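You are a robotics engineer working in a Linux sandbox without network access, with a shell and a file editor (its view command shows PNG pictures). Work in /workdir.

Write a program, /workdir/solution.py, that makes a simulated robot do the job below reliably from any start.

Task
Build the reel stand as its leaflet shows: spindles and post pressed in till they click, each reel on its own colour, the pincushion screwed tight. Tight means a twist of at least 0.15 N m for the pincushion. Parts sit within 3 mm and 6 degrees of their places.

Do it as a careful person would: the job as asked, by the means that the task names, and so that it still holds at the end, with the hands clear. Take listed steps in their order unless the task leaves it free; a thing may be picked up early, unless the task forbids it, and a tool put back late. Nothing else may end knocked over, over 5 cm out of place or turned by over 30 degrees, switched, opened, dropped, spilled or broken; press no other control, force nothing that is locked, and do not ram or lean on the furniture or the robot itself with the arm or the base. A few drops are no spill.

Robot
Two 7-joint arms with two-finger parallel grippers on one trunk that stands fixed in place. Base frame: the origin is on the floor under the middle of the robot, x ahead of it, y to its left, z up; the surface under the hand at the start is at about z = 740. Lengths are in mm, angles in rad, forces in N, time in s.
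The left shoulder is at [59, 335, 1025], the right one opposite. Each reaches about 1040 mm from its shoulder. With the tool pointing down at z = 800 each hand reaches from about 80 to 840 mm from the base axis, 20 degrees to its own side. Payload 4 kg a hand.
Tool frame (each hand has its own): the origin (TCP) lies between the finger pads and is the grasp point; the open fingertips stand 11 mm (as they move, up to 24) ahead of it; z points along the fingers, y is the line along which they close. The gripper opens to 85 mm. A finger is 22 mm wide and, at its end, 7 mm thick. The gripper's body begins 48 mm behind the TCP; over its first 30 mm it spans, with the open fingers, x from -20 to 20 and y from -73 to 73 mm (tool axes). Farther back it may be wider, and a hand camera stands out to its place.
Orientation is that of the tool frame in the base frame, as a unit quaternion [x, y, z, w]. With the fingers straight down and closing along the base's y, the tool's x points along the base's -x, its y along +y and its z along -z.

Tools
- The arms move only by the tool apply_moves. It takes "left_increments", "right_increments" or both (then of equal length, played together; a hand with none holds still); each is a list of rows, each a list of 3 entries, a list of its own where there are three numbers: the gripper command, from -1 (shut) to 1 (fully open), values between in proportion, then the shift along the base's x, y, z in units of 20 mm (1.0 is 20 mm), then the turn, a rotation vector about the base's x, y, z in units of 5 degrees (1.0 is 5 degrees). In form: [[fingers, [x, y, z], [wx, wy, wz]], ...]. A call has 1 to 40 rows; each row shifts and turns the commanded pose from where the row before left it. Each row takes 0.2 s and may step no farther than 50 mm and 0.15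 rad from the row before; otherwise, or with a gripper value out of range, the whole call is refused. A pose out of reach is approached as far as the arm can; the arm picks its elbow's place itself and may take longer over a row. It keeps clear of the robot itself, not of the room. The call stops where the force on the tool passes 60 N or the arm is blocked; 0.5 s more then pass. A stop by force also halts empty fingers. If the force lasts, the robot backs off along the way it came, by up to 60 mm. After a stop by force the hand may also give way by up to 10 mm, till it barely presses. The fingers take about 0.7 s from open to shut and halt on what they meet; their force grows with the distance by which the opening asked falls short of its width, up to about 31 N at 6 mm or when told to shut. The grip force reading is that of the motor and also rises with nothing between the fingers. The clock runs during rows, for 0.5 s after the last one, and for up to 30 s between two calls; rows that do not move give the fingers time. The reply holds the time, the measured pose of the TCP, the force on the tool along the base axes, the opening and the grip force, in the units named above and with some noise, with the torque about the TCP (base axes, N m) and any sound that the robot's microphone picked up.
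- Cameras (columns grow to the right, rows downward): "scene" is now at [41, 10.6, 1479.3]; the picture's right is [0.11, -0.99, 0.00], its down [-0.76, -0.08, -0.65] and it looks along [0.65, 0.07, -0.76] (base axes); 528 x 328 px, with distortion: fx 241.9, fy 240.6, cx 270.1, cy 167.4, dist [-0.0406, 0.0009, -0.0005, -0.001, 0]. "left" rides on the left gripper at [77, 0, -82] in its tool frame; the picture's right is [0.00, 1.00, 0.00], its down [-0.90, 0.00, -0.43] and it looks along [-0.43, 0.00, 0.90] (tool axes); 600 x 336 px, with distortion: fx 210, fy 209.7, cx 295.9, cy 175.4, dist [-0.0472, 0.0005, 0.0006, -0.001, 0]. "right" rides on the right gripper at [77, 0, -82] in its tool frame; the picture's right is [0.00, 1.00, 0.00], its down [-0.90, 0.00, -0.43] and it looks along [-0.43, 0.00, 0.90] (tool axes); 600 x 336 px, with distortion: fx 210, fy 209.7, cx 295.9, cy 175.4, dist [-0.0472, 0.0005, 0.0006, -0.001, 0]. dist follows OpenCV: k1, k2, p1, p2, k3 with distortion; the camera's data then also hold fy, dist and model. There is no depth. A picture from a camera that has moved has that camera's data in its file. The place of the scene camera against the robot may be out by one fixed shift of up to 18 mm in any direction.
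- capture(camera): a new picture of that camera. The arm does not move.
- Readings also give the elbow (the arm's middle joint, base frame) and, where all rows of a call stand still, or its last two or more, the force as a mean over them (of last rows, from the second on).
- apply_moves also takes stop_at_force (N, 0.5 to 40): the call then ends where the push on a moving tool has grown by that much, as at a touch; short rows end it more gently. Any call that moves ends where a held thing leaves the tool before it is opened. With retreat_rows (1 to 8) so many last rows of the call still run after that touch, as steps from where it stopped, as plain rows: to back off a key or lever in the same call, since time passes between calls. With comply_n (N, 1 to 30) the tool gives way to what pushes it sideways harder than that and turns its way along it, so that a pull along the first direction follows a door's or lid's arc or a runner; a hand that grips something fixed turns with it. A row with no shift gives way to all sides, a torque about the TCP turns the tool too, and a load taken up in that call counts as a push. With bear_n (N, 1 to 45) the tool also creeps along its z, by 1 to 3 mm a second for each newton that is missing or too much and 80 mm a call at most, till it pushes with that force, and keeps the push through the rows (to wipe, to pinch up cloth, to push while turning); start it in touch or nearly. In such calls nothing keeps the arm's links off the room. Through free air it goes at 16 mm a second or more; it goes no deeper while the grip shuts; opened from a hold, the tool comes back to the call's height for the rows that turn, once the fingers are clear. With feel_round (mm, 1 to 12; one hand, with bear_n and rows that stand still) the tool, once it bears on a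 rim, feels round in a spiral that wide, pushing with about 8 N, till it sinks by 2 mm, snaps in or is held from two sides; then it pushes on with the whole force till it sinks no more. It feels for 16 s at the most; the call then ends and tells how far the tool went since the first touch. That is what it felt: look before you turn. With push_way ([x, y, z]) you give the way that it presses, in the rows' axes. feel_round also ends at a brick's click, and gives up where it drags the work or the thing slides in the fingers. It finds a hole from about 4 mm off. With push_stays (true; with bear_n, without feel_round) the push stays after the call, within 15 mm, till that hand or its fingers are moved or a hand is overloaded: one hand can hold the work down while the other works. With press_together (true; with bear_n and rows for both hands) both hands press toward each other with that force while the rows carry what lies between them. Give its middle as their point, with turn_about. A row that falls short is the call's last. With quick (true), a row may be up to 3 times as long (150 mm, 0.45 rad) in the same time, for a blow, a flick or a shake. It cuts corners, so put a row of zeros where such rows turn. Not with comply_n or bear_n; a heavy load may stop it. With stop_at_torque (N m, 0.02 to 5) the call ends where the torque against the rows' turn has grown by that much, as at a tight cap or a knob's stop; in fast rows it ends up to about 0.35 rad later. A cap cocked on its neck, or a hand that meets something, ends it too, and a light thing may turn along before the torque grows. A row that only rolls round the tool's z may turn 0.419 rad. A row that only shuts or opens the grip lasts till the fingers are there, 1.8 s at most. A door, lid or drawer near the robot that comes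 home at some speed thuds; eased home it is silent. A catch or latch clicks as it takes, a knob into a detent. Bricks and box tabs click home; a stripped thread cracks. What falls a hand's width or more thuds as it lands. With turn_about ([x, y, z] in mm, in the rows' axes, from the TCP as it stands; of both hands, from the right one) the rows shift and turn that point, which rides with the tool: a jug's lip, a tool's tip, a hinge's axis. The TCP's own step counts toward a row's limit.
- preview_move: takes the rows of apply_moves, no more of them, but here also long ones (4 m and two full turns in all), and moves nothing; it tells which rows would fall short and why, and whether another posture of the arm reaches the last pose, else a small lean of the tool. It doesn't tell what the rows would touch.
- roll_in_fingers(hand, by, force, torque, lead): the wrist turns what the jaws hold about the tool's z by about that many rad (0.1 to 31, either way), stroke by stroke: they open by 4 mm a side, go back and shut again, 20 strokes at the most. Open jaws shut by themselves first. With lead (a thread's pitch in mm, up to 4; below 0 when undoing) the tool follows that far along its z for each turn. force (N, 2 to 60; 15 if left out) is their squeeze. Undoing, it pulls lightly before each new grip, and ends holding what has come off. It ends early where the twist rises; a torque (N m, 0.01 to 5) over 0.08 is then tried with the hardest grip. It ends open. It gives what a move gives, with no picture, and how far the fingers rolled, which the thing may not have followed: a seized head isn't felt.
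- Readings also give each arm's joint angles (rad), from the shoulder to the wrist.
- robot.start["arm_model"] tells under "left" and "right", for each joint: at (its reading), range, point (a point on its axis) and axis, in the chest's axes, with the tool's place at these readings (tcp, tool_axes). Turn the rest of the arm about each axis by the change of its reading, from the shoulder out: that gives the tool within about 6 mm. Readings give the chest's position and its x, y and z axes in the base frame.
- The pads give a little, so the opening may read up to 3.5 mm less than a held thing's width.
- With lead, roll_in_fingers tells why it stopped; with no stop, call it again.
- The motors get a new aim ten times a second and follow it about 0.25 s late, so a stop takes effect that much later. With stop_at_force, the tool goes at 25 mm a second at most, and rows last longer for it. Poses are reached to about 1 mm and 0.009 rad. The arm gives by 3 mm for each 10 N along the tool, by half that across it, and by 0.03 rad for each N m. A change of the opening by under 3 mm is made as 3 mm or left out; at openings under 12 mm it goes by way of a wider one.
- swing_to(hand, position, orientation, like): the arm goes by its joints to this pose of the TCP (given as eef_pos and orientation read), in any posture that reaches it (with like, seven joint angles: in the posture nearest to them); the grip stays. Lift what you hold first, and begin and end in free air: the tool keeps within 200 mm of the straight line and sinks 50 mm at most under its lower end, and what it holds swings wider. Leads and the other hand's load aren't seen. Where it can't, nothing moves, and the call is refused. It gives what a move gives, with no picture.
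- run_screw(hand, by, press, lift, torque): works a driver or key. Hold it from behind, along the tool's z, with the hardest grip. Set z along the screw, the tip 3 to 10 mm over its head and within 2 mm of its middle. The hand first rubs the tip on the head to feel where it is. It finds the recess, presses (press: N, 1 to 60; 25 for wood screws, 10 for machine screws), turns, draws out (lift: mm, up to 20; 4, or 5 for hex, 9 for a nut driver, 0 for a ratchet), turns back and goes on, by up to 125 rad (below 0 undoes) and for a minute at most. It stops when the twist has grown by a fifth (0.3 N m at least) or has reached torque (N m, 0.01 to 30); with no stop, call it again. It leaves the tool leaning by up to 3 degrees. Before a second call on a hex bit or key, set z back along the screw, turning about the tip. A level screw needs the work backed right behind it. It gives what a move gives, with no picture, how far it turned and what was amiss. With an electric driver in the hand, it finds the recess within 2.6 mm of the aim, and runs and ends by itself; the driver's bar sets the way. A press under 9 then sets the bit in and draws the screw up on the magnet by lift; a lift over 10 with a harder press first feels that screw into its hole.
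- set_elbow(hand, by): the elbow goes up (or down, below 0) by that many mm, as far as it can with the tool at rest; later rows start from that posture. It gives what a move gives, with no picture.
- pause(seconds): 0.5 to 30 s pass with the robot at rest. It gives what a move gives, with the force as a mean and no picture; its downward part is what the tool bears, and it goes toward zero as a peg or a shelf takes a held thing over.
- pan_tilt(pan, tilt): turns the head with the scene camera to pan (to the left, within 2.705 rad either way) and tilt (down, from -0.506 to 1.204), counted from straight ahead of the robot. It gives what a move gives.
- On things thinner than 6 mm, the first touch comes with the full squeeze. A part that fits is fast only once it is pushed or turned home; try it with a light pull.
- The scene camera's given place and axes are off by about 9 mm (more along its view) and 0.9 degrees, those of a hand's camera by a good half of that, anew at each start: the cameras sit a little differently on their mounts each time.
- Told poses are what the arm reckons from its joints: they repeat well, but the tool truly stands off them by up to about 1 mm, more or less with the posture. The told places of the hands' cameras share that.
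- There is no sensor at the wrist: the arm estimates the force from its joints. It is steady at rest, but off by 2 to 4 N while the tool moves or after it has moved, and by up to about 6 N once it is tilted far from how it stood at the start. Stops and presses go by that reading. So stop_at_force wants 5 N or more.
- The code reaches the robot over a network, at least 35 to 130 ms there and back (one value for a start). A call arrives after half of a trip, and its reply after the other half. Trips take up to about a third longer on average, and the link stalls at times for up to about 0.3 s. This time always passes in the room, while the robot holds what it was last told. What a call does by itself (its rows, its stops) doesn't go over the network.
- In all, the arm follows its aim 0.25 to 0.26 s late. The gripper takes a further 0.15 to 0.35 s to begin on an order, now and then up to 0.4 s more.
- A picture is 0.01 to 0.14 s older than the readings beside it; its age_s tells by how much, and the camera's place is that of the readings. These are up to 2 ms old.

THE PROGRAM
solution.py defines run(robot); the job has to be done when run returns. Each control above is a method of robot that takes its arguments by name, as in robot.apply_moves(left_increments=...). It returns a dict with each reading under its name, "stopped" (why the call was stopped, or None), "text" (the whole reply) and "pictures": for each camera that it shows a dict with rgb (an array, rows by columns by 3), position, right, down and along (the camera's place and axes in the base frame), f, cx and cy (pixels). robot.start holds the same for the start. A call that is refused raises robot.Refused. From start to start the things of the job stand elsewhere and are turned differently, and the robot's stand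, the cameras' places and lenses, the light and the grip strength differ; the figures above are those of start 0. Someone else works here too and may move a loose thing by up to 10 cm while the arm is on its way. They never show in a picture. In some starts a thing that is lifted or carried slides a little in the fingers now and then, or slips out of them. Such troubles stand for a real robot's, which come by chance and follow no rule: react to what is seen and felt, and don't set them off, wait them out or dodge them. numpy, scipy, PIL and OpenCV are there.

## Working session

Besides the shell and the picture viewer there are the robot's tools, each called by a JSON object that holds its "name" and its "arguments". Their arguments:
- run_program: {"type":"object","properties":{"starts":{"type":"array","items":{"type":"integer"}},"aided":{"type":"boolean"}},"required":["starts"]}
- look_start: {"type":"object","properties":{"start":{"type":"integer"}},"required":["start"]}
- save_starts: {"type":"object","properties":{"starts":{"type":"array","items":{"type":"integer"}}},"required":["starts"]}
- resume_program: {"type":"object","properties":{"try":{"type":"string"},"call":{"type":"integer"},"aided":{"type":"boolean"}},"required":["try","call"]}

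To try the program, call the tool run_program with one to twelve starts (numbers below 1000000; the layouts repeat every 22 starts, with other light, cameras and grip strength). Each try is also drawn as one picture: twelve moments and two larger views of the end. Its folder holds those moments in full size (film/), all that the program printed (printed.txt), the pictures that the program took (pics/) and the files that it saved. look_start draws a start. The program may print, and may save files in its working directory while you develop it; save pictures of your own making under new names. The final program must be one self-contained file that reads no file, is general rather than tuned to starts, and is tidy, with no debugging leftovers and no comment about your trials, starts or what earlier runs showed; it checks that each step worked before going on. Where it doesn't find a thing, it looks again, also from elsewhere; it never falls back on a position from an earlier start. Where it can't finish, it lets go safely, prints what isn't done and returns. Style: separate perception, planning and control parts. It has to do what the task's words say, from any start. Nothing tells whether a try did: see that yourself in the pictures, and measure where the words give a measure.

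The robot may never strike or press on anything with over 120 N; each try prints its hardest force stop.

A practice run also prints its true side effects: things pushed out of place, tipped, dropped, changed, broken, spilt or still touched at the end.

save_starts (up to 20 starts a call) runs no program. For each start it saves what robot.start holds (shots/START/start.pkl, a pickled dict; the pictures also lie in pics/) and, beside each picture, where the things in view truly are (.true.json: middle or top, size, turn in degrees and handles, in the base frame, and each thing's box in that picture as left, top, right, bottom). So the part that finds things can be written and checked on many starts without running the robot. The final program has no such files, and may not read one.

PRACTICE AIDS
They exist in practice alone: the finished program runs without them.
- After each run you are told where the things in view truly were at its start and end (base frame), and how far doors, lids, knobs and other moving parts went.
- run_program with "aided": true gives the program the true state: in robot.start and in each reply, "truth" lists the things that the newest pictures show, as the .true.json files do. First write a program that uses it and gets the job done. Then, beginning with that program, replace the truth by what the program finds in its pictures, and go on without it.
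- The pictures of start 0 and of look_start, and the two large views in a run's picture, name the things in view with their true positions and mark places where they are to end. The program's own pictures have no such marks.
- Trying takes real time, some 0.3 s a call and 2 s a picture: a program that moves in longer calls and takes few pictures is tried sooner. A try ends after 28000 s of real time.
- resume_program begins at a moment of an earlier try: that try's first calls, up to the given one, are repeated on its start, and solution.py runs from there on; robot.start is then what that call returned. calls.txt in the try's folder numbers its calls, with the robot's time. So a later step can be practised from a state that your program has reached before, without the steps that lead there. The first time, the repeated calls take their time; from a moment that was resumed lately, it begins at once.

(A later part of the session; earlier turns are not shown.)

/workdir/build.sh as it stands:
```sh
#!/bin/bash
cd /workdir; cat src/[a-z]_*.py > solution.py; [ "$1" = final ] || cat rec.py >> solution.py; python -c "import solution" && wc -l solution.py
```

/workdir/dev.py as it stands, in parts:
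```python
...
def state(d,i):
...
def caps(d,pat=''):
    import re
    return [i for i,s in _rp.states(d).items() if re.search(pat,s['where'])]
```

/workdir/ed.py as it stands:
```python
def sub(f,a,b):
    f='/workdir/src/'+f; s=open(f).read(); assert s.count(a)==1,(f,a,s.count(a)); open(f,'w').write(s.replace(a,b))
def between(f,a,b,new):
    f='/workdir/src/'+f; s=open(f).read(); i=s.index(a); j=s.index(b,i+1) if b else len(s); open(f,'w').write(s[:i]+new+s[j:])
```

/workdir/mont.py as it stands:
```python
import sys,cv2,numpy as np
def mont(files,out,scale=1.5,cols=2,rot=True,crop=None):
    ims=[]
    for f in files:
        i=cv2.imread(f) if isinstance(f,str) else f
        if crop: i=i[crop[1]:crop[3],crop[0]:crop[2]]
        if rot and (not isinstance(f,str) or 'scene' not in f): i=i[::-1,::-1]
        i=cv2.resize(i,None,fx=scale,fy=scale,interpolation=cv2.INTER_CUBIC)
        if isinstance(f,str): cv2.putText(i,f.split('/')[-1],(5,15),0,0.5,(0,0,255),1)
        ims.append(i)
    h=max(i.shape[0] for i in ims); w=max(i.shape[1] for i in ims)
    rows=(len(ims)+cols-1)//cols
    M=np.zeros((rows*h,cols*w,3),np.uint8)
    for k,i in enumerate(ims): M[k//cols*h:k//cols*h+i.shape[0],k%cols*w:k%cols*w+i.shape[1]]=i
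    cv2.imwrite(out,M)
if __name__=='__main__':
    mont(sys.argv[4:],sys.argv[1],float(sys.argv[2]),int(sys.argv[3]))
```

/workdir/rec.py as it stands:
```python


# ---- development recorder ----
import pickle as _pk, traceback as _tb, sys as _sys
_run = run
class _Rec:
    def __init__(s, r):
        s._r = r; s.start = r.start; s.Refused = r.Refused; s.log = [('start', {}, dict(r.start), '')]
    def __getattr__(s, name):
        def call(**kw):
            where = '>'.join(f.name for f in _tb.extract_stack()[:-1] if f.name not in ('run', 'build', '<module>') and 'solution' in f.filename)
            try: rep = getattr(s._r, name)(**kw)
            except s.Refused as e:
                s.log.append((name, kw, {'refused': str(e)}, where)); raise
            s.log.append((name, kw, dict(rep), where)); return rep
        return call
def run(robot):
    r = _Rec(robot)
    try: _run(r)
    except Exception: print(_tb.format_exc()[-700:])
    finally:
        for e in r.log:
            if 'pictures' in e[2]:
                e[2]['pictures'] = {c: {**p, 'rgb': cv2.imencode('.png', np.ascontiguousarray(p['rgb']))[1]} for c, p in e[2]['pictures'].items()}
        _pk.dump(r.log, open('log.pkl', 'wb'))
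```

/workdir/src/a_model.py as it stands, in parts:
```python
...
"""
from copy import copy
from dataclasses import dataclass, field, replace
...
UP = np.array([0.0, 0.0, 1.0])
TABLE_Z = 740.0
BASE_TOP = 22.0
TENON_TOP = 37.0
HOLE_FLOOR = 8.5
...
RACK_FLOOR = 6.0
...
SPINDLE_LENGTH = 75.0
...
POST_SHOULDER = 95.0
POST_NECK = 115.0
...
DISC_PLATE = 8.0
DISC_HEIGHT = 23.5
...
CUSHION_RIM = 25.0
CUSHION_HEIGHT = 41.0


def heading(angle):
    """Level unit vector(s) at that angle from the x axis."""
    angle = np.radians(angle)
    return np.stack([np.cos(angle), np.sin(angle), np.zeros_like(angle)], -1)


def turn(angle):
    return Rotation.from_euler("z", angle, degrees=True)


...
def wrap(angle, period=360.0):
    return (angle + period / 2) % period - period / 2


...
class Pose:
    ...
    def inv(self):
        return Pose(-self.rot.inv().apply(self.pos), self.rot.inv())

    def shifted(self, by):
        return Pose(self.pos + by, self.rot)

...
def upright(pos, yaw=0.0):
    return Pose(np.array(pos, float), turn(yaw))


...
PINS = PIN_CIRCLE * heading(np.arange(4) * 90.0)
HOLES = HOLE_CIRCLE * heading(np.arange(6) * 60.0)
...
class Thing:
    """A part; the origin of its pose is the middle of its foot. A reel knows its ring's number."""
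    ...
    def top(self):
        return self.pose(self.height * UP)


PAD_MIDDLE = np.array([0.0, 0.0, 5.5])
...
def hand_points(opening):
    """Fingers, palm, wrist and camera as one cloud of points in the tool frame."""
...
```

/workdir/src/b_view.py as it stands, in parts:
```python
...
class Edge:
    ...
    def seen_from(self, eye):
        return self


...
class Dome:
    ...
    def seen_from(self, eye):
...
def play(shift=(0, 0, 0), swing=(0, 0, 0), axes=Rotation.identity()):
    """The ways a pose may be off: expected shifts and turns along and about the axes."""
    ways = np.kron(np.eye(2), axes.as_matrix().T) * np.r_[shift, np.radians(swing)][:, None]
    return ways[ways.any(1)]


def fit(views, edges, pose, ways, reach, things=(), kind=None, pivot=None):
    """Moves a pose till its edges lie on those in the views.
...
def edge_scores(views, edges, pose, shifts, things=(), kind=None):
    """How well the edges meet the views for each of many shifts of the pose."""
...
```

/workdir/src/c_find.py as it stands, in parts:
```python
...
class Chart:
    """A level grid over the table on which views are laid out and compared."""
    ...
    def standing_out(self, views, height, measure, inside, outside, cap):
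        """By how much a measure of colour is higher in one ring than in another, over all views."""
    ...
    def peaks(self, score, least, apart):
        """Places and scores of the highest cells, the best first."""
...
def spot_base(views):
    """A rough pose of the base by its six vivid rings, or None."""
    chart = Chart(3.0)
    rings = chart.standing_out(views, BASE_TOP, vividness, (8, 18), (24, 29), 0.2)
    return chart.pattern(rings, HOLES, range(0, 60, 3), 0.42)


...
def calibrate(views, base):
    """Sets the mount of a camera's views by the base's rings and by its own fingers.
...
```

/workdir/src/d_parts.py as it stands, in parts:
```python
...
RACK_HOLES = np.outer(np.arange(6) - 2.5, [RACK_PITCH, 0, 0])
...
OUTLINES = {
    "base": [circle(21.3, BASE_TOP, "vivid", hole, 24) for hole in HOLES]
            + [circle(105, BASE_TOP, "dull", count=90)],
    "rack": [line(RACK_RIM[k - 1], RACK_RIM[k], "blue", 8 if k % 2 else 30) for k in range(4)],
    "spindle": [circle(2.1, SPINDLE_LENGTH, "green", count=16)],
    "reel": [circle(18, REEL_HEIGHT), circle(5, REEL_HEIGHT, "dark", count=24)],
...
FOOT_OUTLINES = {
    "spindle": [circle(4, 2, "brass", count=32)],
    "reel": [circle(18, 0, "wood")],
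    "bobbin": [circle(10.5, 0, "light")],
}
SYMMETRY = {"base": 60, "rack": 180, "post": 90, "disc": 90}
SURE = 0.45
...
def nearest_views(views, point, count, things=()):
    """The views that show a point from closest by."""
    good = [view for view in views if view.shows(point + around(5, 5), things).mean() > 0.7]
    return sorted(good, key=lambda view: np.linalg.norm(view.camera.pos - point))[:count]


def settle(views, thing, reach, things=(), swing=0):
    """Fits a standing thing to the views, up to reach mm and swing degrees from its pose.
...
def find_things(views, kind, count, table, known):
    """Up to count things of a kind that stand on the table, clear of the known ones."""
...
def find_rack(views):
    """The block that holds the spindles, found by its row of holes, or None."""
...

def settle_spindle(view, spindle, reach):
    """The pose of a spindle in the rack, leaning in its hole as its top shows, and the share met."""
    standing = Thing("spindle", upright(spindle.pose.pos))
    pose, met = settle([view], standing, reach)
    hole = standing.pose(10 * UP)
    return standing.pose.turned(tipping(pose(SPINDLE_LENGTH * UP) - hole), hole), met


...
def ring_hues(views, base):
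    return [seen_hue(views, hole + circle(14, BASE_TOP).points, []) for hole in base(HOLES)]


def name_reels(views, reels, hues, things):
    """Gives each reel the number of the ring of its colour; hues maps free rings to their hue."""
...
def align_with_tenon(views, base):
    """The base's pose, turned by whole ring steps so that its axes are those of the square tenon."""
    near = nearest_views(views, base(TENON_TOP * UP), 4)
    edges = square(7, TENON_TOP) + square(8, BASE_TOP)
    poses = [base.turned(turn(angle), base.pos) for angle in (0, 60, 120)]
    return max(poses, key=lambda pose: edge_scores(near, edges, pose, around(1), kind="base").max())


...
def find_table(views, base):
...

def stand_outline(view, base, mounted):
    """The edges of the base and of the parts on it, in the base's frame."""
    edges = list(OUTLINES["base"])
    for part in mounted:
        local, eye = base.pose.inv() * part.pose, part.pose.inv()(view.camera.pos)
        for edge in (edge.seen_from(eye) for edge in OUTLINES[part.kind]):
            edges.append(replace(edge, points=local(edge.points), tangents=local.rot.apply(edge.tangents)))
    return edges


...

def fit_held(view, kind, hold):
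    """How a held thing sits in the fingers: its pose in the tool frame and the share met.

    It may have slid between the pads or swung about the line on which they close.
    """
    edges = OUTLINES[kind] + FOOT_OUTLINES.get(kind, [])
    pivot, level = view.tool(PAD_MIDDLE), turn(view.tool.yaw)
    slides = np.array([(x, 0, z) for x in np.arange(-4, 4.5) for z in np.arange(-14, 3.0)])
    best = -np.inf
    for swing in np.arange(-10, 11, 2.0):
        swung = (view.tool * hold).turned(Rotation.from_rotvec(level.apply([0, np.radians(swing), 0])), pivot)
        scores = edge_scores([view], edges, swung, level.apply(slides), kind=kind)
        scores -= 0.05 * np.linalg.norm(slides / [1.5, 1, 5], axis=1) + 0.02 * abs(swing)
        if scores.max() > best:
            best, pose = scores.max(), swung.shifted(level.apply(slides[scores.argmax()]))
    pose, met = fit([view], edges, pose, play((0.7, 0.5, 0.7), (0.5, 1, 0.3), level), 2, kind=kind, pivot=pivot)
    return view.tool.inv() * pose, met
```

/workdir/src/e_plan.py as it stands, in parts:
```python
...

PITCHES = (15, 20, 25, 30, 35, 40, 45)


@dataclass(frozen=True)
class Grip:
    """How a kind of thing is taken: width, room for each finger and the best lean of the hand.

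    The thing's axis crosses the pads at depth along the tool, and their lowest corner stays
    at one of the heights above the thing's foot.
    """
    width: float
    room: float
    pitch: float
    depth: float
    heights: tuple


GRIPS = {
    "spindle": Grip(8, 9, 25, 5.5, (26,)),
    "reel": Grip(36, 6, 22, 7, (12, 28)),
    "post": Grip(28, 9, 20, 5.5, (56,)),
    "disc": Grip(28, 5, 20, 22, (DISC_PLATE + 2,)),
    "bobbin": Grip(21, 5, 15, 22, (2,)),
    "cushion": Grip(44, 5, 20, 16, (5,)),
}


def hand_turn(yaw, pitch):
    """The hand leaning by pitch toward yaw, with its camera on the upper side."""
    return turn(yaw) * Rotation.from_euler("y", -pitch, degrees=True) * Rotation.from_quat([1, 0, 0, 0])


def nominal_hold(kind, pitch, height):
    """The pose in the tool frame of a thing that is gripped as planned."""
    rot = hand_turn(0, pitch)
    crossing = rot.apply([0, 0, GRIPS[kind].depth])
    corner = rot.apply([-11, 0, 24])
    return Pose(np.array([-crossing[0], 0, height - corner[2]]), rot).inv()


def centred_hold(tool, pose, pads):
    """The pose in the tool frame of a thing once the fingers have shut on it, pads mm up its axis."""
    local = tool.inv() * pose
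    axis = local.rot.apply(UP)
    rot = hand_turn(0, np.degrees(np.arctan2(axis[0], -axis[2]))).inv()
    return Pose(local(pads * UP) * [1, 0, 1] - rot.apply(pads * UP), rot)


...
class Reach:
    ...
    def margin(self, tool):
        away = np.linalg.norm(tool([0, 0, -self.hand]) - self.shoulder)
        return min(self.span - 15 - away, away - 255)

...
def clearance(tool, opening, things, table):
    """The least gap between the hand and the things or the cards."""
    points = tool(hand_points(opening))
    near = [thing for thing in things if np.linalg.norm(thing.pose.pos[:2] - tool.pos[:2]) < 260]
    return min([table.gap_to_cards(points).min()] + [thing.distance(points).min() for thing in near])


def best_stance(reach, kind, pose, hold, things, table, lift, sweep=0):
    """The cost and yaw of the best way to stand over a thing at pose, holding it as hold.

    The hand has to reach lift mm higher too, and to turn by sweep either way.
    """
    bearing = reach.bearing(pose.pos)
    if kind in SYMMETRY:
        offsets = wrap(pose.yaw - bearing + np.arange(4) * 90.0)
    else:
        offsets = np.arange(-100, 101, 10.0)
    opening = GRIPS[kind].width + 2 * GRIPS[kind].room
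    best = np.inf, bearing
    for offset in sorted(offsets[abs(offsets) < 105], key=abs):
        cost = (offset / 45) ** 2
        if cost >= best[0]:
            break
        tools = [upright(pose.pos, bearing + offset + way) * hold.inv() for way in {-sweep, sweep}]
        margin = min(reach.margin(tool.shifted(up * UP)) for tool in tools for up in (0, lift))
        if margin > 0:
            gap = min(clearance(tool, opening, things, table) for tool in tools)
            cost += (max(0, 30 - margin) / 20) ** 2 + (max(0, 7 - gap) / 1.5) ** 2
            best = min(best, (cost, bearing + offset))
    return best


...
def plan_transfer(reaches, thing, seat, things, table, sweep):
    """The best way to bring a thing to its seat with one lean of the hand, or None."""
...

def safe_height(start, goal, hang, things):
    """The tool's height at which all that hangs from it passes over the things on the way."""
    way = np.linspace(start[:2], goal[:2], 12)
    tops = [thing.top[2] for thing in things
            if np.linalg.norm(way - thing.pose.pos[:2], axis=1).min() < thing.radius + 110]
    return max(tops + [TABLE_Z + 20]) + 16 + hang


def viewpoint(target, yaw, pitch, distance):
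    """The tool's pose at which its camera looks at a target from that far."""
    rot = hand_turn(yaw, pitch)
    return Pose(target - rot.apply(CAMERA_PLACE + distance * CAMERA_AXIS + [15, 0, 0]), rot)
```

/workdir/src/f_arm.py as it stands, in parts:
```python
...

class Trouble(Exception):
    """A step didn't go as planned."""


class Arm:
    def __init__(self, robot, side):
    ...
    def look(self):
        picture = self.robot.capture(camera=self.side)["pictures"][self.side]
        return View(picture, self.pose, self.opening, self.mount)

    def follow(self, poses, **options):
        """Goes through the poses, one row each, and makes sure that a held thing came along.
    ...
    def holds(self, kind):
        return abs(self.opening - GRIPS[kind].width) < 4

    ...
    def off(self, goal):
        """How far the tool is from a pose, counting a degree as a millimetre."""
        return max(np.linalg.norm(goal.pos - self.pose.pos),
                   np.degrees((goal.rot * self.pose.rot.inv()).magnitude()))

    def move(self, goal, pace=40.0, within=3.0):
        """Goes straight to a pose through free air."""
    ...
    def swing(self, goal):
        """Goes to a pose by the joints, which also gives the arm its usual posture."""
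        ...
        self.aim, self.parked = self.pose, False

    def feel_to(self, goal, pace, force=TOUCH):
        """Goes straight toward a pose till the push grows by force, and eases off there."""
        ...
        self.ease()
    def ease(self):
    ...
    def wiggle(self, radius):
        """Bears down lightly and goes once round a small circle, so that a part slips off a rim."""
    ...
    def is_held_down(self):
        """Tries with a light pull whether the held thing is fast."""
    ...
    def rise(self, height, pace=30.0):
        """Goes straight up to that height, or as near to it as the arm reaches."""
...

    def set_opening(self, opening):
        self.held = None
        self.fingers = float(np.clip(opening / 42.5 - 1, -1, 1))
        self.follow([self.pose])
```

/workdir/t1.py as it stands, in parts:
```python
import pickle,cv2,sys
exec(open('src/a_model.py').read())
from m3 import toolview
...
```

```bash
cd /workdir && sed -i "s#f='src/f_arm.py'#f='f_arm.py'#" /tmp/e.py && PYTHONPATH=. python /tmp/e.py && cat > src/g_job.py <<'E'
# ======================================================================================
# Control: the job
# ======================================================================================

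STOCK = {"disc": 1, "cushion": 1, "reel": 6, "bobbin": 4, "post": 1}
ENGAGED = {"spindle": BASE_TOP - HOLE_FLOOR, "reel": HOLE_FLOOR + SPINDLE_LENGTH - BASE_TOP,
           "post": TENON_TOP - BASE_TOP, "disc": POST_NECK - POST_SHOULDER,
           "bobbin": DISC_HEIGHT - DISC_PLATE, "cushion": THREAD_LENGTH}
PUSH_FITS = ("spindle", "post")
TWIST = 20.0
STROKE = 4 * TWIST
NUDGES = [(0, 0), (0, 0), (-3, 0), (3, 0)]


class Builder:
    def __init__(self, robot):
        self.robot = robot
        self.arms = {side: Arm(robot, side) for side in ("left", "right")}
        self.arm = self.arms["left"]
        self.base = self.rack = self.table = self.hues = self.source = None
        self.loose, self.slots = [], []

    @property
    def mounted(self):
        return [slot.part for slot in self.slots if slot.part]

    @property
    def things(self):
        return [thing for thing in [self.base, self.rack] + self.loose + self.mounted if thing]

    def missing(self, kind):
        return [slot for slot in self.slots if slot.kind == kind and not slot.part]

    # ---- getting about -----------------------------------------------------------------

    def travel(self, arm, goal):
        """Goes up, across over everything on the way, and down to the goal."""
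        height = safe_height(arm.pose.pos, goal.pos, max(arm.hang(), arm.hang(goal)), self.things)
        arm.rise(height)
        over = goal.shifted(max(0, height - goal.pos[2]) * UP)
        try:
            arm.move(over)
        except Trouble:
            if arm.stopped or (arm.held and not arm.holds(arm.held.kind)):
                raise
            aside = 70 * UP - 60 * heading(arm.reach.bearing(arm.pose.pos))
            arm.move(arm.pose.shifted(aside))
            arm.swing(over.shifted(aside))
            arm.move(over)
        arm.move(goal, pace=25)

    def look_from(self, arm, goal):
        height = safe_height(goal.pos, goal.pos, arm.hang(goal), self.things)
        self.travel(arm, goal.shifted(max(0, height - goal.pos[2]) * UP))
        return arm.look()

    def park(self, arm):
        if not arm.parked:
            self.travel(arm, Pose(np.array([540, arm.sign * 440, TABLE_Z + 250]), hand_turn(0, 15)))
            arm.parked = True

    def use(self, side):
        """Gives one arm the room, with the other out of its way."""
        self.park(self.arms["right" if side == "left" else "left"])
        self.arm = self.arms[side]
        return self.arm

    # ---- looking round -----------------------------------------------------------------

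    def sweep_views(self, arm, shift=0.0):
        """Pictures of the arm's half of the table from three places."""
        return [self.look_from(arm, Pose(np.array([x - abs(shift), arm.sign * y + shift, TABLE_Z + 245]),
                                         hand_turn(arm.sign * yaw, 25)))
                for x, y, yaw in ((610, 350, 0), (710, 320, 0), (640, 160, -15))]

    def base_views(self, arm, base, yaws):
        bearing = arm.reach.bearing(base.pos)
        return [self.look_from(arm, viewpoint(base(BASE_TOP * UP), bearing + yaw, 30, 290)) for yaw in yaws]

    def calibrated_views(self, arm):
        """Sets the mount of the arm's camera; gives the views taken for that and the base's pose."""
        views = []
        for shift, yaws in ((0, (-35, 35)), (-70, (-20, 20)), (70, (-50, 0))):
            views += self.sweep_views(arm, shift)
            base = spot_base(views)
            if base is not None:
                views += self.base_views(arm, base, yaws)
                arm.mount, base, error = calibrate(views, base)
                if error < 0.3:
                    return views, base
        raise Trouble(f"the {arm.side} camera doesn't find the base")

    def survey(self):
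        for arm in self.arms.values():
            arm.swing(Pose(np.array([610, arm.sign * 350, TABLE_Z + 245]), hand_turn(0, 25)))
        views, _ = self.calibrated_views(self.arms["right"])
        more, base = self.calibrated_views(self.use("left"))
        views += more
        self.base = Thing("base", align_with_tenon(views, base))
        self.slots = list_slots(self.base)
        self.table = find_table(views, self.base.pose)
        self.hues = ring_hues(views, self.base.pose)
        self.take_stock(views)

    def take_stock(self, views):
        """Finds all that is still to be mounted."""
        self.loose = []
        self.rack = find_rack(views) or self.rack
        if self.rack:
            self.loose += find_spindles(views, self.rack, len(self.missing("spindle")))
        for kind in STOCK:
            if self.missing(kind):
                self.loose += find_things(views, kind, len(self.missing(kind)), self.table, self.things)
        reels = [thing for thing in self.loose if thing.kind == "reel"]
        if reels:
            free = {slot.ring: self.hues[slot.ring] for slot in self.missing("reel")}
            name_reels(views, reels, free, self.things)

    def look_again(self, shift):
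        """Looks over the whole table anew, for things that aren't where they were."""
        views = []
        for side in sorted(self.arms, key=lambda side: side != self.arm.side):
            views += self.sweep_views(self.use(side), shift)
        self.seek_stand(nearest_views(views, self.base.top, 2))
        self.take_stock(views)

    def seek_stand(self, views):
        pose, met = find_stand(views, self.base, self.mounted)
        if met > SURE:
            self.move_stand(pose)

    def track_stand(self, view, turns=(0,)):
        """Brings the poses of the base and of all on it up to date; tells whether the view shows it."""
        held = [Thing(self.arm.held.kind, view.tool * self.arm.held.pose)] if self.arm.held else []
        pose, met = fit_stand([view], self.base, self.mounted, self.loose + held, turns)
        if met > SURE:
            self.move_stand(pose)
        return met > SURE

    def move_stand(self, pose):
        change = pose * self.base.pose.inv()
        for thing in [self.base] + self.mounted:
            thing.pose = change * thing.pose

    # ---- taking a thing ----------------------------------------------------------------

    def confirm(self, arm, thing, reach):
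        """Measures a thing from close by, and tells how far it stands from where it was thought."""
        view, before = arm.look(), thing.top
        if thing.kind == "spindle":
            pose, met = settle_spindle(view, thing, reach)
        else:
            pose, met = settle([view], thing, reach, self.things)
        if met < (0.3 if thing.kind == "post" else SURE):
            raise Trouble(f"the {thing.kind} isn't where it was")
        thing.pose = pose
        return np.linalg.norm(thing.top - before)

    def take(self, thing, slot):
        grip = GRIPS[thing.kind]
        reaches = {side: arm.reach for side, arm in self.arms.items()}
        plan = plan_transfer(reaches, thing, slot.seat, self.things, self.table,
                             STROKE / 2 if thing.kind == "cushion" else 0)
        if plan is None:
            raise Trouble(f"no arm reaches the {thing.kind}")
        arm = self.use(plan.side)
        pads = plan.hold.inv()(PAD_MIDDLE)[2]

        def grasp():
            yaw = plan.yaw + (wrap(thing.pose.yaw - plan.yaw, 90) if thing.kind in SYMMETRY else 0)
            return upright(thing.pose(pads * UP) - pads * UP, yaw) * plan.hold.inv()

        above = max(thing.top[2] + 14 - (grasp().pos[2] - arm.hang(grasp())), 30) * UP
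        arm.ask_opening(grip.opening)
        self.travel(arm, grasp().shifted(above))
        self.confirm(arm, thing, 9)
        arm.move(grasp().shifted(above), within=1.5)
        for pace in (5, 3):
            if arm.off(grasp()) > 2.5:
                arm.feel_to(grasp(), pace)
        if arm.pose.pos[2] - grasp().pos[2] > 2.5:
            raise Trouble(f"the fingers met something beside the {thing.kind}")
        if self.confirm(arm, thing, 4) > 3:
            raise Trouble(f"the {thing.kind} has moved")
        arm.move(grasp(), within=1.5)
        arm.grip(replace(thing, pose=centred_hold(arm.pose, thing.pose, pads)))
        self.loose.remove(thing)
        self.source = upright(thing.pose.pos, (arm.pose * arm.held.pose).yaw)
        arm.rise(arm.pose.pos[2] + 26, pace=9)
        return arm

    def put_back(self, arm):
        """Sets the held thing down where it was taken."""
        tool = self.source * arm.held.pose.inv()
        self.travel(arm, tool.shifted(32 * UP))
        for radius in (0, 2.5, 4):
            if radius and arm.held.kind == "spindle":
                arm.wiggle(radius)
            arm.feel_down(tool.pos[2] - 1, 2)
            if arm.pose.pos[2] - tool.pos[2] < 6:
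                break

    # ---- putting it on the stand -------------------------------------------------------

    def aim(self, arm, slot, yaw):
        """Looks at the held thing and its seat from just above; gives the tool's seated pose."""
        part = arm.held

        def seated():
            turned = wrap(slot.seat.yaw - yaw, 90) if part.kind in SYMMETRY else 0
            return upright(slot.seat.pos, yaw + turned) * part.pose.inv()

        lift = ENGAGED[part.kind] + (26 if part.kind == "disc" else 16)
        back = -16 * heading(yaw) if part.kind == "spindle" else 0
        for _ in range(2):
            self.travel(arm, seated().shifted(lift * UP + back))
            view = arm.look()
            hold, met = fit_held(view, part.kind, part.pose)
            print(f"{len(self.robot.log) - 1} {part.kind} {met:.2f}", np.round(turn(-view.tool.yaw).apply((view.tool * hold).pos - (view.tool * part.pose).pos), 1)) if met < 0.5 or np.linalg.norm(hold.pos - part.pose.pos) > 2.5 else 0  # DEBUG
            if met > 0.3:
                part.pose = hold
            if self.track_stand(view):
                break
            self.seek_stand(self.base_views(arm, self.base.pose, (0,)))
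        else:
            raise Trouble("the stand isn't where it was")
        if part.kind == "bobbin":
            disc = slot.carrier.part
            pose, met = settle([view], disc, 2, self.things + [Thing("bobbin", view.tool * part.pose)])
            if met > SURE:
                disc.pose = pose
        return seated()

    @staticmethod
    def catch_thread(arm):
        """Gives the held cushion a short turn under a light push; tells whether the thread took."""
        start, axis = arm.pose, (arm.pose * arm.held.pose).pos
        turned = [start.turned(turn(-angle), axis) for angle in np.linspace(0, 1.5 * TWIST, 7)]
        arm.follow([pose.shifted(-3 * UP) for pose in turned], bearing=True)
        arm.ease()
        if arm.is_held_down():
            return True
        arm.move(start)
        return False

    def start_on_seat(self, arm, slot, yaw):
        """Brings the held thing onto its peg or into its hole; gives the tool's seated pose."""
        depth = ENGAGED[slot.kind]
        for nudge in NUDGES:
            seated = self.aim(arm, slot, yaw).shifted(turn(yaw).apply([*nudge, 0]))
            arm.move(seated.shifted((depth + (20 if slot.kind == "disc" else 10)) * UP), pace=10, within=1.5)
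            for radius in (0, 1.5, 2.5):
                if radius:
                    print(f"{len(self.robot.log)} wiggle {slot.kind} {radius} at {arm.pose.pos[2] - seated.pos[2] - depth:.1f}")  # DEBUG
                    arm.wiggle(radius)
                arm.feel_to(seated.shifted((depth - 11) * UP), 1.5)
                sunk = seated.pos[2] + depth - arm.pose.pos[2]
                if self.catch_thread(arm) if slot.kind == "cushion" else sunk > 6:
                    return seated
            arm.rise(seated.pos[2] + depth + 12, pace=10)
        raise Trouble(f"the {slot.kind} doesn't go onto its seat")

    @staticmethod
    def slide_home(arm, seated):
        """Lowers the held thing along its peg; tells whether it came all the way down."""
        for radius in (0, 1.5):
            if radius:
                arm.wiggle(radius)
            arm.feel_down(seated.pos[2] - 1, 4)
            if arm.pose.pos[2] - seated.pos[2] < 3:
                return True
        return False

    def sits(self, arm, part):
        """Looks whether a part is where it was left, and measures it."""
        for yaw in (None, -25, 25):
            view = arm.look() if yaw is None else \
                self.look_from(arm, viewpoint(part.top, arm.reach.bearing(part.top) + yaw, 25, 170))
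            self.track_stand(view)
            pose, met = settle([view], part, 3, self.things)
            if met > SURE and np.linalg.norm(pose.pos - part.pose.pos) < 2.5:
                part.pose = pose
                return True
            print(len(self.robot.log) - 1, "doubt", part.kind, np.round(pose.pos - part.pose.pos, 1), round(met, 2))  # DEBUG
        return False

    def put(self, arm, slot):
        part, clicks = arm.held, arm.clicks
        sweep = TWIST if part.kind == "cushion" else 0
        _, yaw = best_stance(arm.reach, part.kind, slot.seat, part.pose, self.things, self.table, 60, sweep)
        seated = self.start_on_seat(arm, slot, yaw + sweep)
        if part.kind in PUSH_FITS:
            arm.feel_down(seated.pos[2] - 24, 2, force=22)
            slot.home = arm.clicks > clicks
        elif part.kind != "cushion":
            slot.home = self.slide_home(arm, seated)
        arm.set_opening(GRIPS[part.kind].opening)
        slot.part, part.pose = part, slot.seat
        arm.rise(part.top[2] + arm.hang() + 35, pace=15)
        if not self.sits(arm, part):
            slot.part, slot.home = None, False
            raise Trouble(f"the {part.kind} isn't on its seat")
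        if part.kind not in PUSH_FITS + ("cushion",):
            print(len(self.robot.log), "high", part.kind) if not slot.home else 0  # DEBUG
            slot.home = True

    # ---- making it fast ----------------------------------------------------------------

    def press_on_top(self, part):
        """Presses a push fit home with shut fingers; tells whether it clicked."""
        arm, clicks = self.arm, self.arm.clicks
        tool = pressing_pose(arm.reach, part.top)
        arm.rise(part.top[2] + arm.hang() + 25)
        arm.set_opening(0)
        if np.linalg.norm(arm.pose.pos[:2] - tool.pos[:2]) > 50:
            self.look_from(arm, viewpoint(part.top, arm.reach.bearing(part.top), 25, 170))
        arm.move(tool.shifted(20 * UP), pace=15)
        for force in (28, 40):
            if arm.clicks == clicks:
                arm.feel_to(tool.shifted(-force * UP), 2, force)
        arm.move(tool.shifted(20 * UP), pace=15)
        arm.set_opening(60)
        print(len(self.robot.log), "pressed on", part.kind, arm.clicks > clicks)  # DEBUG
        return arm.clicks > clicks

    def tighten(self, slot):
        """Turns the cushion down its thread, stroke by stroke; tells whether it came tight.

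        The base's friction on the table holds about twice the twist that is asked, so the cushion
        is tight once the base turns along. Each stroke is split, with a look after each part.
        """
        arm, part = self.arm, slot.part
        hold, yaw = screwing_stance(arm.reach, part, self.things, self.table, STROKE / 2)
        foot, turned = slot.seat.pos, 0.0

        def tool(angle, push=0):
            left = max(THREAD_LENGTH - turned / 360 * THREAD_LEAD, 0)
            return upright(foot + (left - push) * UP, yaw + STROKE / 2 - angle) * hold.inv()

        arm.ask_opening(GRIPS["cushion"].opening)
        self.travel(arm, tool(0).shifted(45 * UP))
        arm.feel_to(tool(0), 5)
        while turned < 8 * 360:
            arm.grip(replace(part, pose=hold))
            for angle in np.arange(0, STROKE, TWIST):
                base = self.base.pose.yaw
                arm.follow([tool(angle + step, 1.5) for step in np.linspace(0, TWIST, 5)[1:]], bearing=True,
                           stop_at_torque=0.7)
                turned += TWIST
                self.track_stand(arm.look(), -np.arange(0, TWIST + 1, 4))
                if wrap(base - self.base.pose.yaw) > 4 or arm.stopped:
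                    print(len(self.robot.log), "screwed", round(turned), round(wrap(base - self.base.pose.yaw), 1), bool(arm.stopped))  # DEBUG
                    if wrap(base - self.base.pose.yaw) > 4:
                        return turned > 2.5 * 360
            arm.set_opening(GRIPS["cushion"].opening)
            arm.follow([tool(angle) for angle in np.linspace(STROKE, 0, 13)[1:]])
        return False

    # ---- the whole job -----------------------------------------------------------------

    def let_go(self):
        """Frees the hand: a loose thing goes back to its place, a mounted one stays."""
        arm = self.arm
        if arm.held:
            kind = arm.held.kind
            if arm.holds(kind) and not (kind == "cushion" and arm.is_held_down()):
                self.put_back(arm)
            arm.set_opening(GRIPS[kind].opening)

    def fill(self, slot):
        for attempt, shift in enumerate((0, -60, 60, 0, -30)):
            try:
                if not slot.part:
                    self.put(self.take(choose(self.loose, slot, attempt), slot), slot)
                if not slot.home:
                    slot.home = self.tighten(slot) if slot.kind == "cushion" else self.press_on_top(slot.part)
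                self.let_go()
                if slot.home:
                    return
            except Trouble as trouble:
                print(f"{len(self.robot.log)} Looking again: {trouble}")
                self.let_go()
                self.look_again(shift)
        raise Trouble(f"the {slot.kind} couldn't be fitted")

    def build(self):
        self.survey()
        for slot in self.slots:
            self.fill(slot)

    def withdraw(self):
        for step in [self.let_go] + [partial(self.park, arm) for arm in self.arms.values()]:
            try:
                step()
            except (Trouble, self.robot.Refused) as trouble:
                print(f"While withdrawing: {trouble}")


def run(robot):
    builder = Builder(robot)
    try:
        builder.build()
    except (Trouble, robot.Refused) as trouble:
        left = Counter(slot.kind for slot in builder.slots if not slot.home)
        print(f"Stopped: {trouble}. Not done:", ", ".join(f"{n} x {kind}" for kind, n in left.items()) or "all")
    builder.withdraw()
E
cat > /tmp/e.py <<'E'
from ed import *
sub('a_model.py','from copy import copy','from collections import Counter\nfrom copy import copy')
sub('a_model.py','CUSHION_HEIGHT = 41.0\n','CUSHION_HEIGHT = 41.0\nCUSHION_SEAT = 118.3\nTHREAD_LENGTH = 6.0\nTHREAD_LEAD = 1.25\n')
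sub('f_arm.py','''class Trouble(Exception):
    """A step didn't go as planned."""


''','')
sub('e_plan.py','''PITCHES = (15, 20, 25, 30, 35, 40, 45)
''','''PITCHES = (15, 20, 25, 30, 35, 40, 45)


class Trouble(Exception):
    """A step can't be planned, or didn't go as planned."""


@dataclass(eq=False)
class Slot:
    """A place on the stand for a kind of thing, given relative to the part in another slot."""
    kind: str
    carrier: "Slot"
    offset: np.ndarray
    ring: int = -1
    part: Thing = None
    home: bool = False

    @property
    def seat(self):
        return upright(self.carrier.part.pose(self.offset), self.carrier.part.pose.yaw)


def list_slots(base):
    """The places on the stand in the leaflet's order; within a step, the farthest first."""
    def far_first(points):
        return np.argsort(-base.pose(points)[:, 0])

    ground = Slot("base", None, np.zeros(3), part=base)
    spindles = [Slot("spindle", ground, HOLES[k] + HOLE_FLOOR * UP, k) for k in far_first(HOLES)]
    reels = [Slot("reel", slot, (BASE_TOP - HOLE_FLOOR) * UP, slot.ring) for slot in spindles]
    post = Slot("post", ground, BASE_TOP * UP)
    disc = Slot("disc", post, POST_SHOULDER * UP)
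    bobbins = [Slot("bobbin", disc, PINS[k] + DISC_PLATE * UP) for k in far_first(PINS)]
    return spindles + reels + [post, disc] + bobbins + [Slot("cushion", post, CUSHION_SEAT * UP)]


def choose(loose, slot, attempt):
    """The thing to take for a slot: the nearest that fits, and another one at each new attempt."""
    fitting = [thing for thing in loose
               if thing.kind == slot.kind and (slot.kind != "reel" or thing.ring == slot.ring)]
    if not fitting:
        raise Trouble(f"no {slot.kind} is in sight")
    return sorted(fitting, key=lambda thing: thing.pose.pos[0])[attempt % len(fitting)]
''')
sub('e_plan.py','''    heights: tuple

''','''    heights: tuple

    @property
    def opening(self):
        return self.width + 2 * self.room

''')
sub('e_plan.py','''    opening = GRIPS[kind].width + 2 * GRIPS[kind].room
''','')
sub('e_plan.py','clearance(tool, opening, things, table) for','clearance(tool, GRIPS[kind].opening, things, table) for')
sub('e_plan.py','''def safe_height(''','''def screwing_stance(reach, cushion, things, table, sweep):
    """The hold and middle yaw with which the hand, as upright as it can be, turns the cushion."""
    others = [other for other in things if other is not cushion]
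    stances = []
    for pitch in PITCHES:
        hold = nominal_hold("cushion", pitch, GRIPS["cushion"].heights[0])
        cost, yaw = best_stance(reach, "cushion", cushion.pose, hold, others, table, 60, sweep)
        stances.append((cost + (pitch / 15) ** 2, hold, yaw))
    return min(stances, key=lambda stance: stance[0])[1:]


def pressing_pose(reach, top):
    """The tool's pose, as upright as the arm reaches, with its shut fingertips on a point."""
    for pitch, lead in ((0, 0), (5, 4), (10, 7), (15, 8), (20, 8), (25, 8)):
        rot = hand_turn(reach.bearing(top), pitch)
        tool = Pose(top + rot.apply([lead, 0, -24]), rot)
        if reach.margin(tool.shifted(20 * UP)) > 0:
            break
    return tool


def safe_height(''')
between('f_arm.py','    def set_opening(self',None,'''    def hang(self, tool=None):
        """How far the fingers and what they hold reach below the tool's origin."""
        tool = tool or self.pose
        below = tool.pos[2] - tool(hand_points(0))[:, 2].min()
        return max(below, tool.pos[2] - (tool * self.held.pose).pos[2] + 4) if self.held else below

    def ask_opening(self, opening):
        """Sets the opening that the fingers take during the next move."""
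        self.held = None
        self.fingers = float(np.clip(opening / 42.5 - 1, -1, 1))

    def set_opening(self, opening):
        self.ask_opening(opening)
        self.follow([self.pose])

    def grip(self, thing):
        """Shuts the fingers on a thing whose pose is given in the tool frame."""
        self.set_opening(0)
        if not self.holds(thing.kind):
            self.set_opening(GRIPS[thing.kind].opening)
            raise Trouble(f"the fingers missed the {thing.kind}")
        self.held = thing


''')
between('d_parts.py','def stand_outline','def fit_held','''def stand_outline(eye, base, mounted):
    """The edges of the base and of the parts on it, in the base's frame."""
    edges = list(OUTLINES["base"])
    for part in mounted:
        local = base.pose.inv() * part.pose
        for edge in (edge.seen_from(part.pose.inv()(eye)) for edge in OUTLINES[part.kind]):
            edges.append(replace(edge, points=local(edge.points), tangents=local.rot.apply(edge.tangents)))
    return edges


def fit_stand(views, base, mounted, others, turns=(0,), shift=np.zeros(3)):
    """The pose of the base by its own outline and those of the parts on it, and the share met.

    It may have moved by about that shift, and turned by about one of the turns.
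    """
    edges, fits = stand_outline(views[0].camera.pos, base, mounted), []
    for angle in turns:
        stand = [replace(part, pose=part.pose.turned(turn(angle), base.pose.pos).shifted(shift))
                 for part in [base] + mounted]
        fits.append(fit(views, edges, stand[0].pose, play((3, 3, 1), (0, 0, 3)), 5, stand + others))
        if fits[-1][1] > 0.7:
            break
    return max(fits, key=lambda found: found[1])


def find_stand(views, base, mounted):
    """The pose of the base after it may have been pushed aside, and the share met."""
    chart = Chart(3.0)
    rim = chart.standing_out(views, BASE_TOP, vividness, (108, 118), (96, 103), 0.2)
    rim[np.hypot(chart.xs[:, None] - base.pose.pos[0], chart.ys - base.pose.pos[1]) > 130] = 0
    shifts = [np.zeros(3)] + [(place - base.pose.pos) * [1, 1, 0] for place, _ in chart.peaks(rim, 0.2, 12)[:2]]
    turns = sorted(np.arange(-24, 25, 6), key=abs)
    fits = [fit_stand(views, base, mounted, [], turns, shift) for shift in shifts] if views else []
    return max(fits, key=lambda found: found[1], default=(base.pose, 0.0))


''')
between('d_parts.py','def settle_spindle','def settle_spindle_x' if 0 else '    """The pose of a spindle in the rack, leaning','''def find_spindles(views, rack, count):
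    """Up to count spindles that stand in the rack."""
    spindles = [Thing("spindle", upright(foot)) for foot in rack.pose(RACK_HOLES + RACK_FLOOR * UP)]
    met = {spindle: settle(nearest_views(views, spindle.top, 4), spindle, 6)[1] for spindle in spindles}
    return sorted(spindles, key=lambda spindle: -met[spindle])[:count]


def settle_spindle(view, spindle, reach):
''')
E
PYTHONPATH=. python /tmp/e.py && ./build.sh
```

```text
1632 solution.py
```

```bash
cd /workdir && cat > /tmp/e.py <<'E'
from ed import *
between('d_parts.py','def fit_held',None,'''def fit_held(view, kind, hold):
    """How a held thing sits in the fingers: its pose in the tool frame and the share met.

    It may have slid down between the pads or swung about the line on which they close; that is
    believed only where it explains the picture clearly better.
    """
    edges = OUTLINES[kind] + FOOT_OUTLINES.get(kind, [])
    pivot, level = view.tool(PAD_MIDDLE), turn(view.tool.yaw)
    ways = play((0.7, 0.5, 0.4), (0.5, 1, 0.3), level)
    refine = partial(fit, [view], edges, ways=ways, reach=2, kind=kind, pivot=pivot)
    slides = np.array([(x, 0, z) for x in np.arange(-4, 4.5) for z in np.arange(-14, 3.0)])
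    best = -np.inf
    for swing in np.arange(-14, 15, 2.0):
        swung = (view.tool * hold).turned(Rotation.from_rotvec(level.apply([0, np.radians(swing), 0])), pivot)
        scores = edge_scores([view], edges, swung, level.apply(slides), kind=kind)
        scores -= 0.05 * np.linalg.norm(slides / [1.5, 1, 5], axis=1) + 0.02 * abs(swing)
        if scores.max() > best:
            best, slid = scores.max(), swung.shifted(level.apply(slides[scores.argmax()]))
    kept, moved = refine(view.tool * hold), refine(slid)
    pose, met = moved if moved[1] > kept[1] + 0.15 else kept
    return view.tool.inv() * pose, met


''')
E
PYTHONPATH=. python /tmp/e.py && cat > t15.py <<'E'
from dev import *
import collections
R=collections.defaultdict(list)
for d in sys.argv[1:]:
    prev=None
    for i in caps(d,'aim|confirm'):
        s=state(d,i)
        if 'aim' in s.where and prev and 'confirm' in prev:
            k=s.held.kind
            h,met=fit_held(s.v,k,s.held.pose)
            a,b=s.v.tool*s.held.pose,s.v.tool*h
            lv=turn(s.v.tool.yaw).inv(); sw=np.degrees(lv.apply((b.rot*a.rot.inv()).as_rotvec()))
            x=np.r_[lv.apply(b.pos-a.pos),sw[:2],met]; R[k].append(x)
            if abs(x[:3]).max()>1.8 or met<0.6: print(d,i,k,x.round(1))
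        prev=s.where
for k,v in R.items(): v=np.array(v); print(k,len(v),np.median(v,0),v.std(0))
E
python t15.py 013_start0 013_start1 013_start2 013_start3 016_start{0,1,4,5,6,7,8,9}
```

```text
013_start0 439 bobbin [ 0.1  0.3 -0.3 -0.   0.6  0.6]
013_start2 448 bobbin [ 1.2 -0.7 -0.4 -0.2  0.2  0.5]
013_start2 490 cushion [ 2.5 -0.6 -0.2  0.   0.2  0.9]
016_start0 428 spindle [-2.3 -0.4 -0.  -0.   1.8  0.8]
016_start1 333 bobbin [ 0.5  1.1 -0.3  0.3  0.8  0.5]
016_start1 354 bobbin [-0.   1.  -0.4  0.1  1.4  0.5]
016_start4 372 spindle [ 1.9 -0.3 -0.   0.1 -1.1  0.8]
016_start4 408 spindle [-9.3 -0.2  1.7  0.2  9.6  0.9]
016_start5 582 bobbin [-3.2  1.2 -2.2  0.3  0.4  0.7]
016_start5 599 bobbin [-1.9  1.  -0.3  0.1  2.1  0.8]
016_start5 707 bobbin [-2.4 -0.5 -1.6 -0.1  4.2  0.8]
016_start5 742 bobbin [-2.4 -0.5 -2.4 -0.2  2.   0.8]
016_start5 851 cushion [-1.9  0.7 -0.1  0.1  0.2  0.9]
016_start6 387 cushion [-1.2 -0.5 -2.4 -0.  -0.1  0.9]
016_start7 117 spindle [-2.1  0.  -0.   0.1  1.7  1. ]
016_start7 460 bobbin [ 0.8 -0.3 -0.4 -0.   1.1  0.6]
016_start7 478 bobbin [ 0.8  0.  -0.2  0.1  0.4  0.5]
016_start8 366 bobbin [ 0.8  0.9 -0.   0.1  0.4  0.5]
016_start8 384 bobbin [-0.8  0.4 -0.5  0.   1.3  0.5]
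016_start8 405 cushion [ 0.8  0.5 -0.3  0.  -0.4  0.6]
spindle 86 [-0.8 -0.  -0.   0.1  0.6  0.8] [1.2 0.4 0.2 0.2 1.1 0.1]
reel 59 [-0.4  0.1 -0.4  0.1  0.5  0.8] [0.6 0.3 0.3 0.2 0.6 0.1]
post 11 [-0.1 -0.1 -0.1  0.3 -0.   0.9] [0.8 0.6 0.2 0.3 0.1 0. ]
disc 12 [-0.5 -0.  -0.7  0.   0.   0.8] [0.5 0.3 0.3 0.2 0.3 0. ]
bobbin 35 [-0.3  0.  -0.3 -0.   1.3  0.7] [1.  0.7 0.5 0.2 0.7 0.1]
cushion 10 [-0.3  0.6 -0.4  0.   0.1  0.9] [1.5 0.8 0.7 0.  0.3 0.1]
```

```bash
cd /workdir && ./build.sh
```

```text
1636 solution.py
```

{"name": "run_program", "arguments": {"starts": [4,5], "aided": true}}

```text
start 4: the program ran to its end; ended at 953 s after 717 calls; force stops 0; side effects: none; picture: runs/020_start4/film.png
truly, at the start (base frame, mm): reel stand base middle [728.0, -97.0, 758.0], turned -90.0 degrees; red cotton reel middle [558.0, 4.0, 763.0], turned -119.0 degrees; orange cotton reel middle [574.0, 67.0, 763.0], turned 3.0 degrees; yellow cotton reel middle [634.0, 68.0, 763.0], turned 64.0 degrees; green cotton reel middle [745.0, 117.0, 763.0], turned -32.0 degrees; blue cotton reel middle [775.0, 181.0, 763.0], turned 94.0 degrees; purple cotton reel middle [554.0, -71.0, 763.0], turned -54.0 degrees; bobbin disc middle [681.0, -303.0, 752.0], turned -173.0 degrees; bobbin middle [581.0, -275.0, 746.0], turned -113.0 degrees; bobbin middle [585.0, -449.0, 746.0], turned -4.0 degrees; bobbin middle [535.0, -261.0, 746.0], turned -54.0 degrees; bobbin middle [815.0, -397.0, 746.0], turned 151.0 degrees; spindle middle [585.0, 264.0, 783.0], turned -81.0 degrees; spindle middle [624.0, 271.0, 783.0], turned -81.0 degrees; spindle middle [664.0, 277.0, 783.0], turned -81.0 degrees; spindle middle [703.0, 284.0, 783.0], turned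 -81.0 degrees
truly, at the end (base frame, mm): reel stand base middle [726.0, -93.0, 758.0], turned -112.0 degrees; red cotton reel middle [678.0, -32.0, 785.0], turned -139.0 degrees; orange cotton reel middle [755.0, -20.0, 785.0], turned -12.0 degrees; yellow cotton reel middle [803.0, -83.0, 785.0], turned 28.0 degrees; green cotton reel middle [774.0, -154.0, 785.0], turned -74.0 degrees; blue cotton reel middle [697.0, -165.0, 785.0], turned 47.0 degrees; purple cotton reel middle [649.0, -103.0, 785.0], turned -85.0 degrees; bobbin disc middle [726.0, -93.0, 869.0], turned 159.0 degrees; bobbin middle [713.0, -128.0, 871.0], turned -84.0 degrees; bobbin middle [740.0, -58.0, 871.0], turned 57.0 degrees; bobbin middle [761.0, -106.0, 871.0], turned -66.0 degrees; bobbin middle [691.0, -79.0, 871.0], turned 159.0 degrees; spindle middle [774.0, -155.0, 786.0], turned -130.0 degrees; spindle middle [803.0, -82.0, 786.0], turned -125.0 degrees; spindle middle [696.0, -165.0, 786.0], turned -135.0 degrees; spindle middle [756.0, -21.0, 786.0], turned -126.0 degrees
43 wiggle spindle 1.5 at -1.3
64 wiggle spindle 1.5 at -1.7
99 spindle 0.92 [-1.4 -0.3 -5.1]
116 spindle 0.81 [ 0.7 -0.3 -8.1]
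120 wiggle spindle 1.5 at 2.9
140 wiggle spindle 1.5 at -1.5
712 screwed 2260 0.0 True
Stopped: row 1 steps farther than a row can; nothing moved. Not done: 1 x cushion

start 5: the program ran to its end; ended at 985 s after 733 calls; force stops 0; side effects: none; picture: runs/020_start5/film.png
truly, at the start (base frame, mm): reel stand base middle [719.0, 14.0, 758.0], turned -83.0 degrees; red cotton reel middle [799.0, 191.0, 763.0], turned -80.0 degrees; orange cotton reel middle [601.0, 186.0, 763.0], turned 78.0 degrees; yellow cotton reel middle [672.0, 413.0, 763.0], turned -45.0 degrees; green cotton reel middle [555.0, -25.0, 763.0], turned -15.0 degrees; blue cotton reel middle [600.0, 412.0, 763.0], turned 20.0 degrees; purple cotton reel middle [716.0, 248.0, 763.0], turned 149.0 degrees; bobbin disc middle [660.0, -200.0, 752.0], turned -117.0 degrees; bobbin middle [645.0, -305.0, 746.0], turned 32.0 degrees; bobbin middle [549.0, -332.0, 746.0], turned 81.0 degrees; bobbin middle [663.0, -354.0, 746.0], turned 103.0 degrees; bobbin middle [712.0, -314.0, 746.0], turned -144.0 degrees; spindle middle [595.0, 350.0, 783.0], turned -90.0 degrees; spindle middle [635.0, 350.0, 783.0], turned -90.0 degrees; spindle middle [675.0, 350.0, 783.0], turned -90.0 degrees; spindle middle [715.0, 350.0, 783.0], turned -90.0 degrees
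truly, at the end (base frame, mm): reel stand base middle [721.0, 7.0, 758.0], turned -108.0 degrees; red cotton reel middle [668.0, 64.0, 785.0], turned -120.0 degrees; orange cotton reel middle [744.0, 81.0, 785.0], turned 48.0 degrees; yellow cotton reel middle [798.0, 24.0, 785.0], turned -89.0 degrees; green cotton reel middle [775.0, -51.0, 785.0], turned -46.0 degrees; blue cotton reel middle [698.0, -68.0, 785.0], turned -72.0 degrees; purple cotton reel middle [645.0, -11.0, 785.0], turned 103.0 degrees; bobbin disc middle [722.0, 7.0, 869.0], turned -107.0 degrees; bobbin middle [711.0, -29.0, 871.0], turned 81.0 degrees; bobbin middle [758.0, -4.0, 871.0], turned 77.0 degrees; bobbin middle [733.0, 43.0, 871.0], turned 161.0 degrees; bobbin middle [686.0, 18.0, 871.0], turned -140.0 degrees; spindle middle [774.0, -51.0, 786.0], turned -142.0 degrees; spindle middle [798.0, 23.0, 786.0], turned -141.0 degrees; spindle middle [698.0, -68.0, 786.0], turned -148.0 degrees; spindle middle [745.0, 81.0, 786.0], turned -138.0 degrees
64 wiggle spindle 1.5 at -2.1
75 pressed on spindle True
107 wiggle spindle 1.5 at -2.1
144 wiggle spindle 1.5 at -1.8
304 wiggle disc 1.5 at -1.6
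340 bobbin 0.35 [-1.1  0.2 -0. ]
360 bobbin 0.68 [-3.   1.2 -4.9]
527 screwed 840 4.6 False
728 screwed 1420 8.0 False
```

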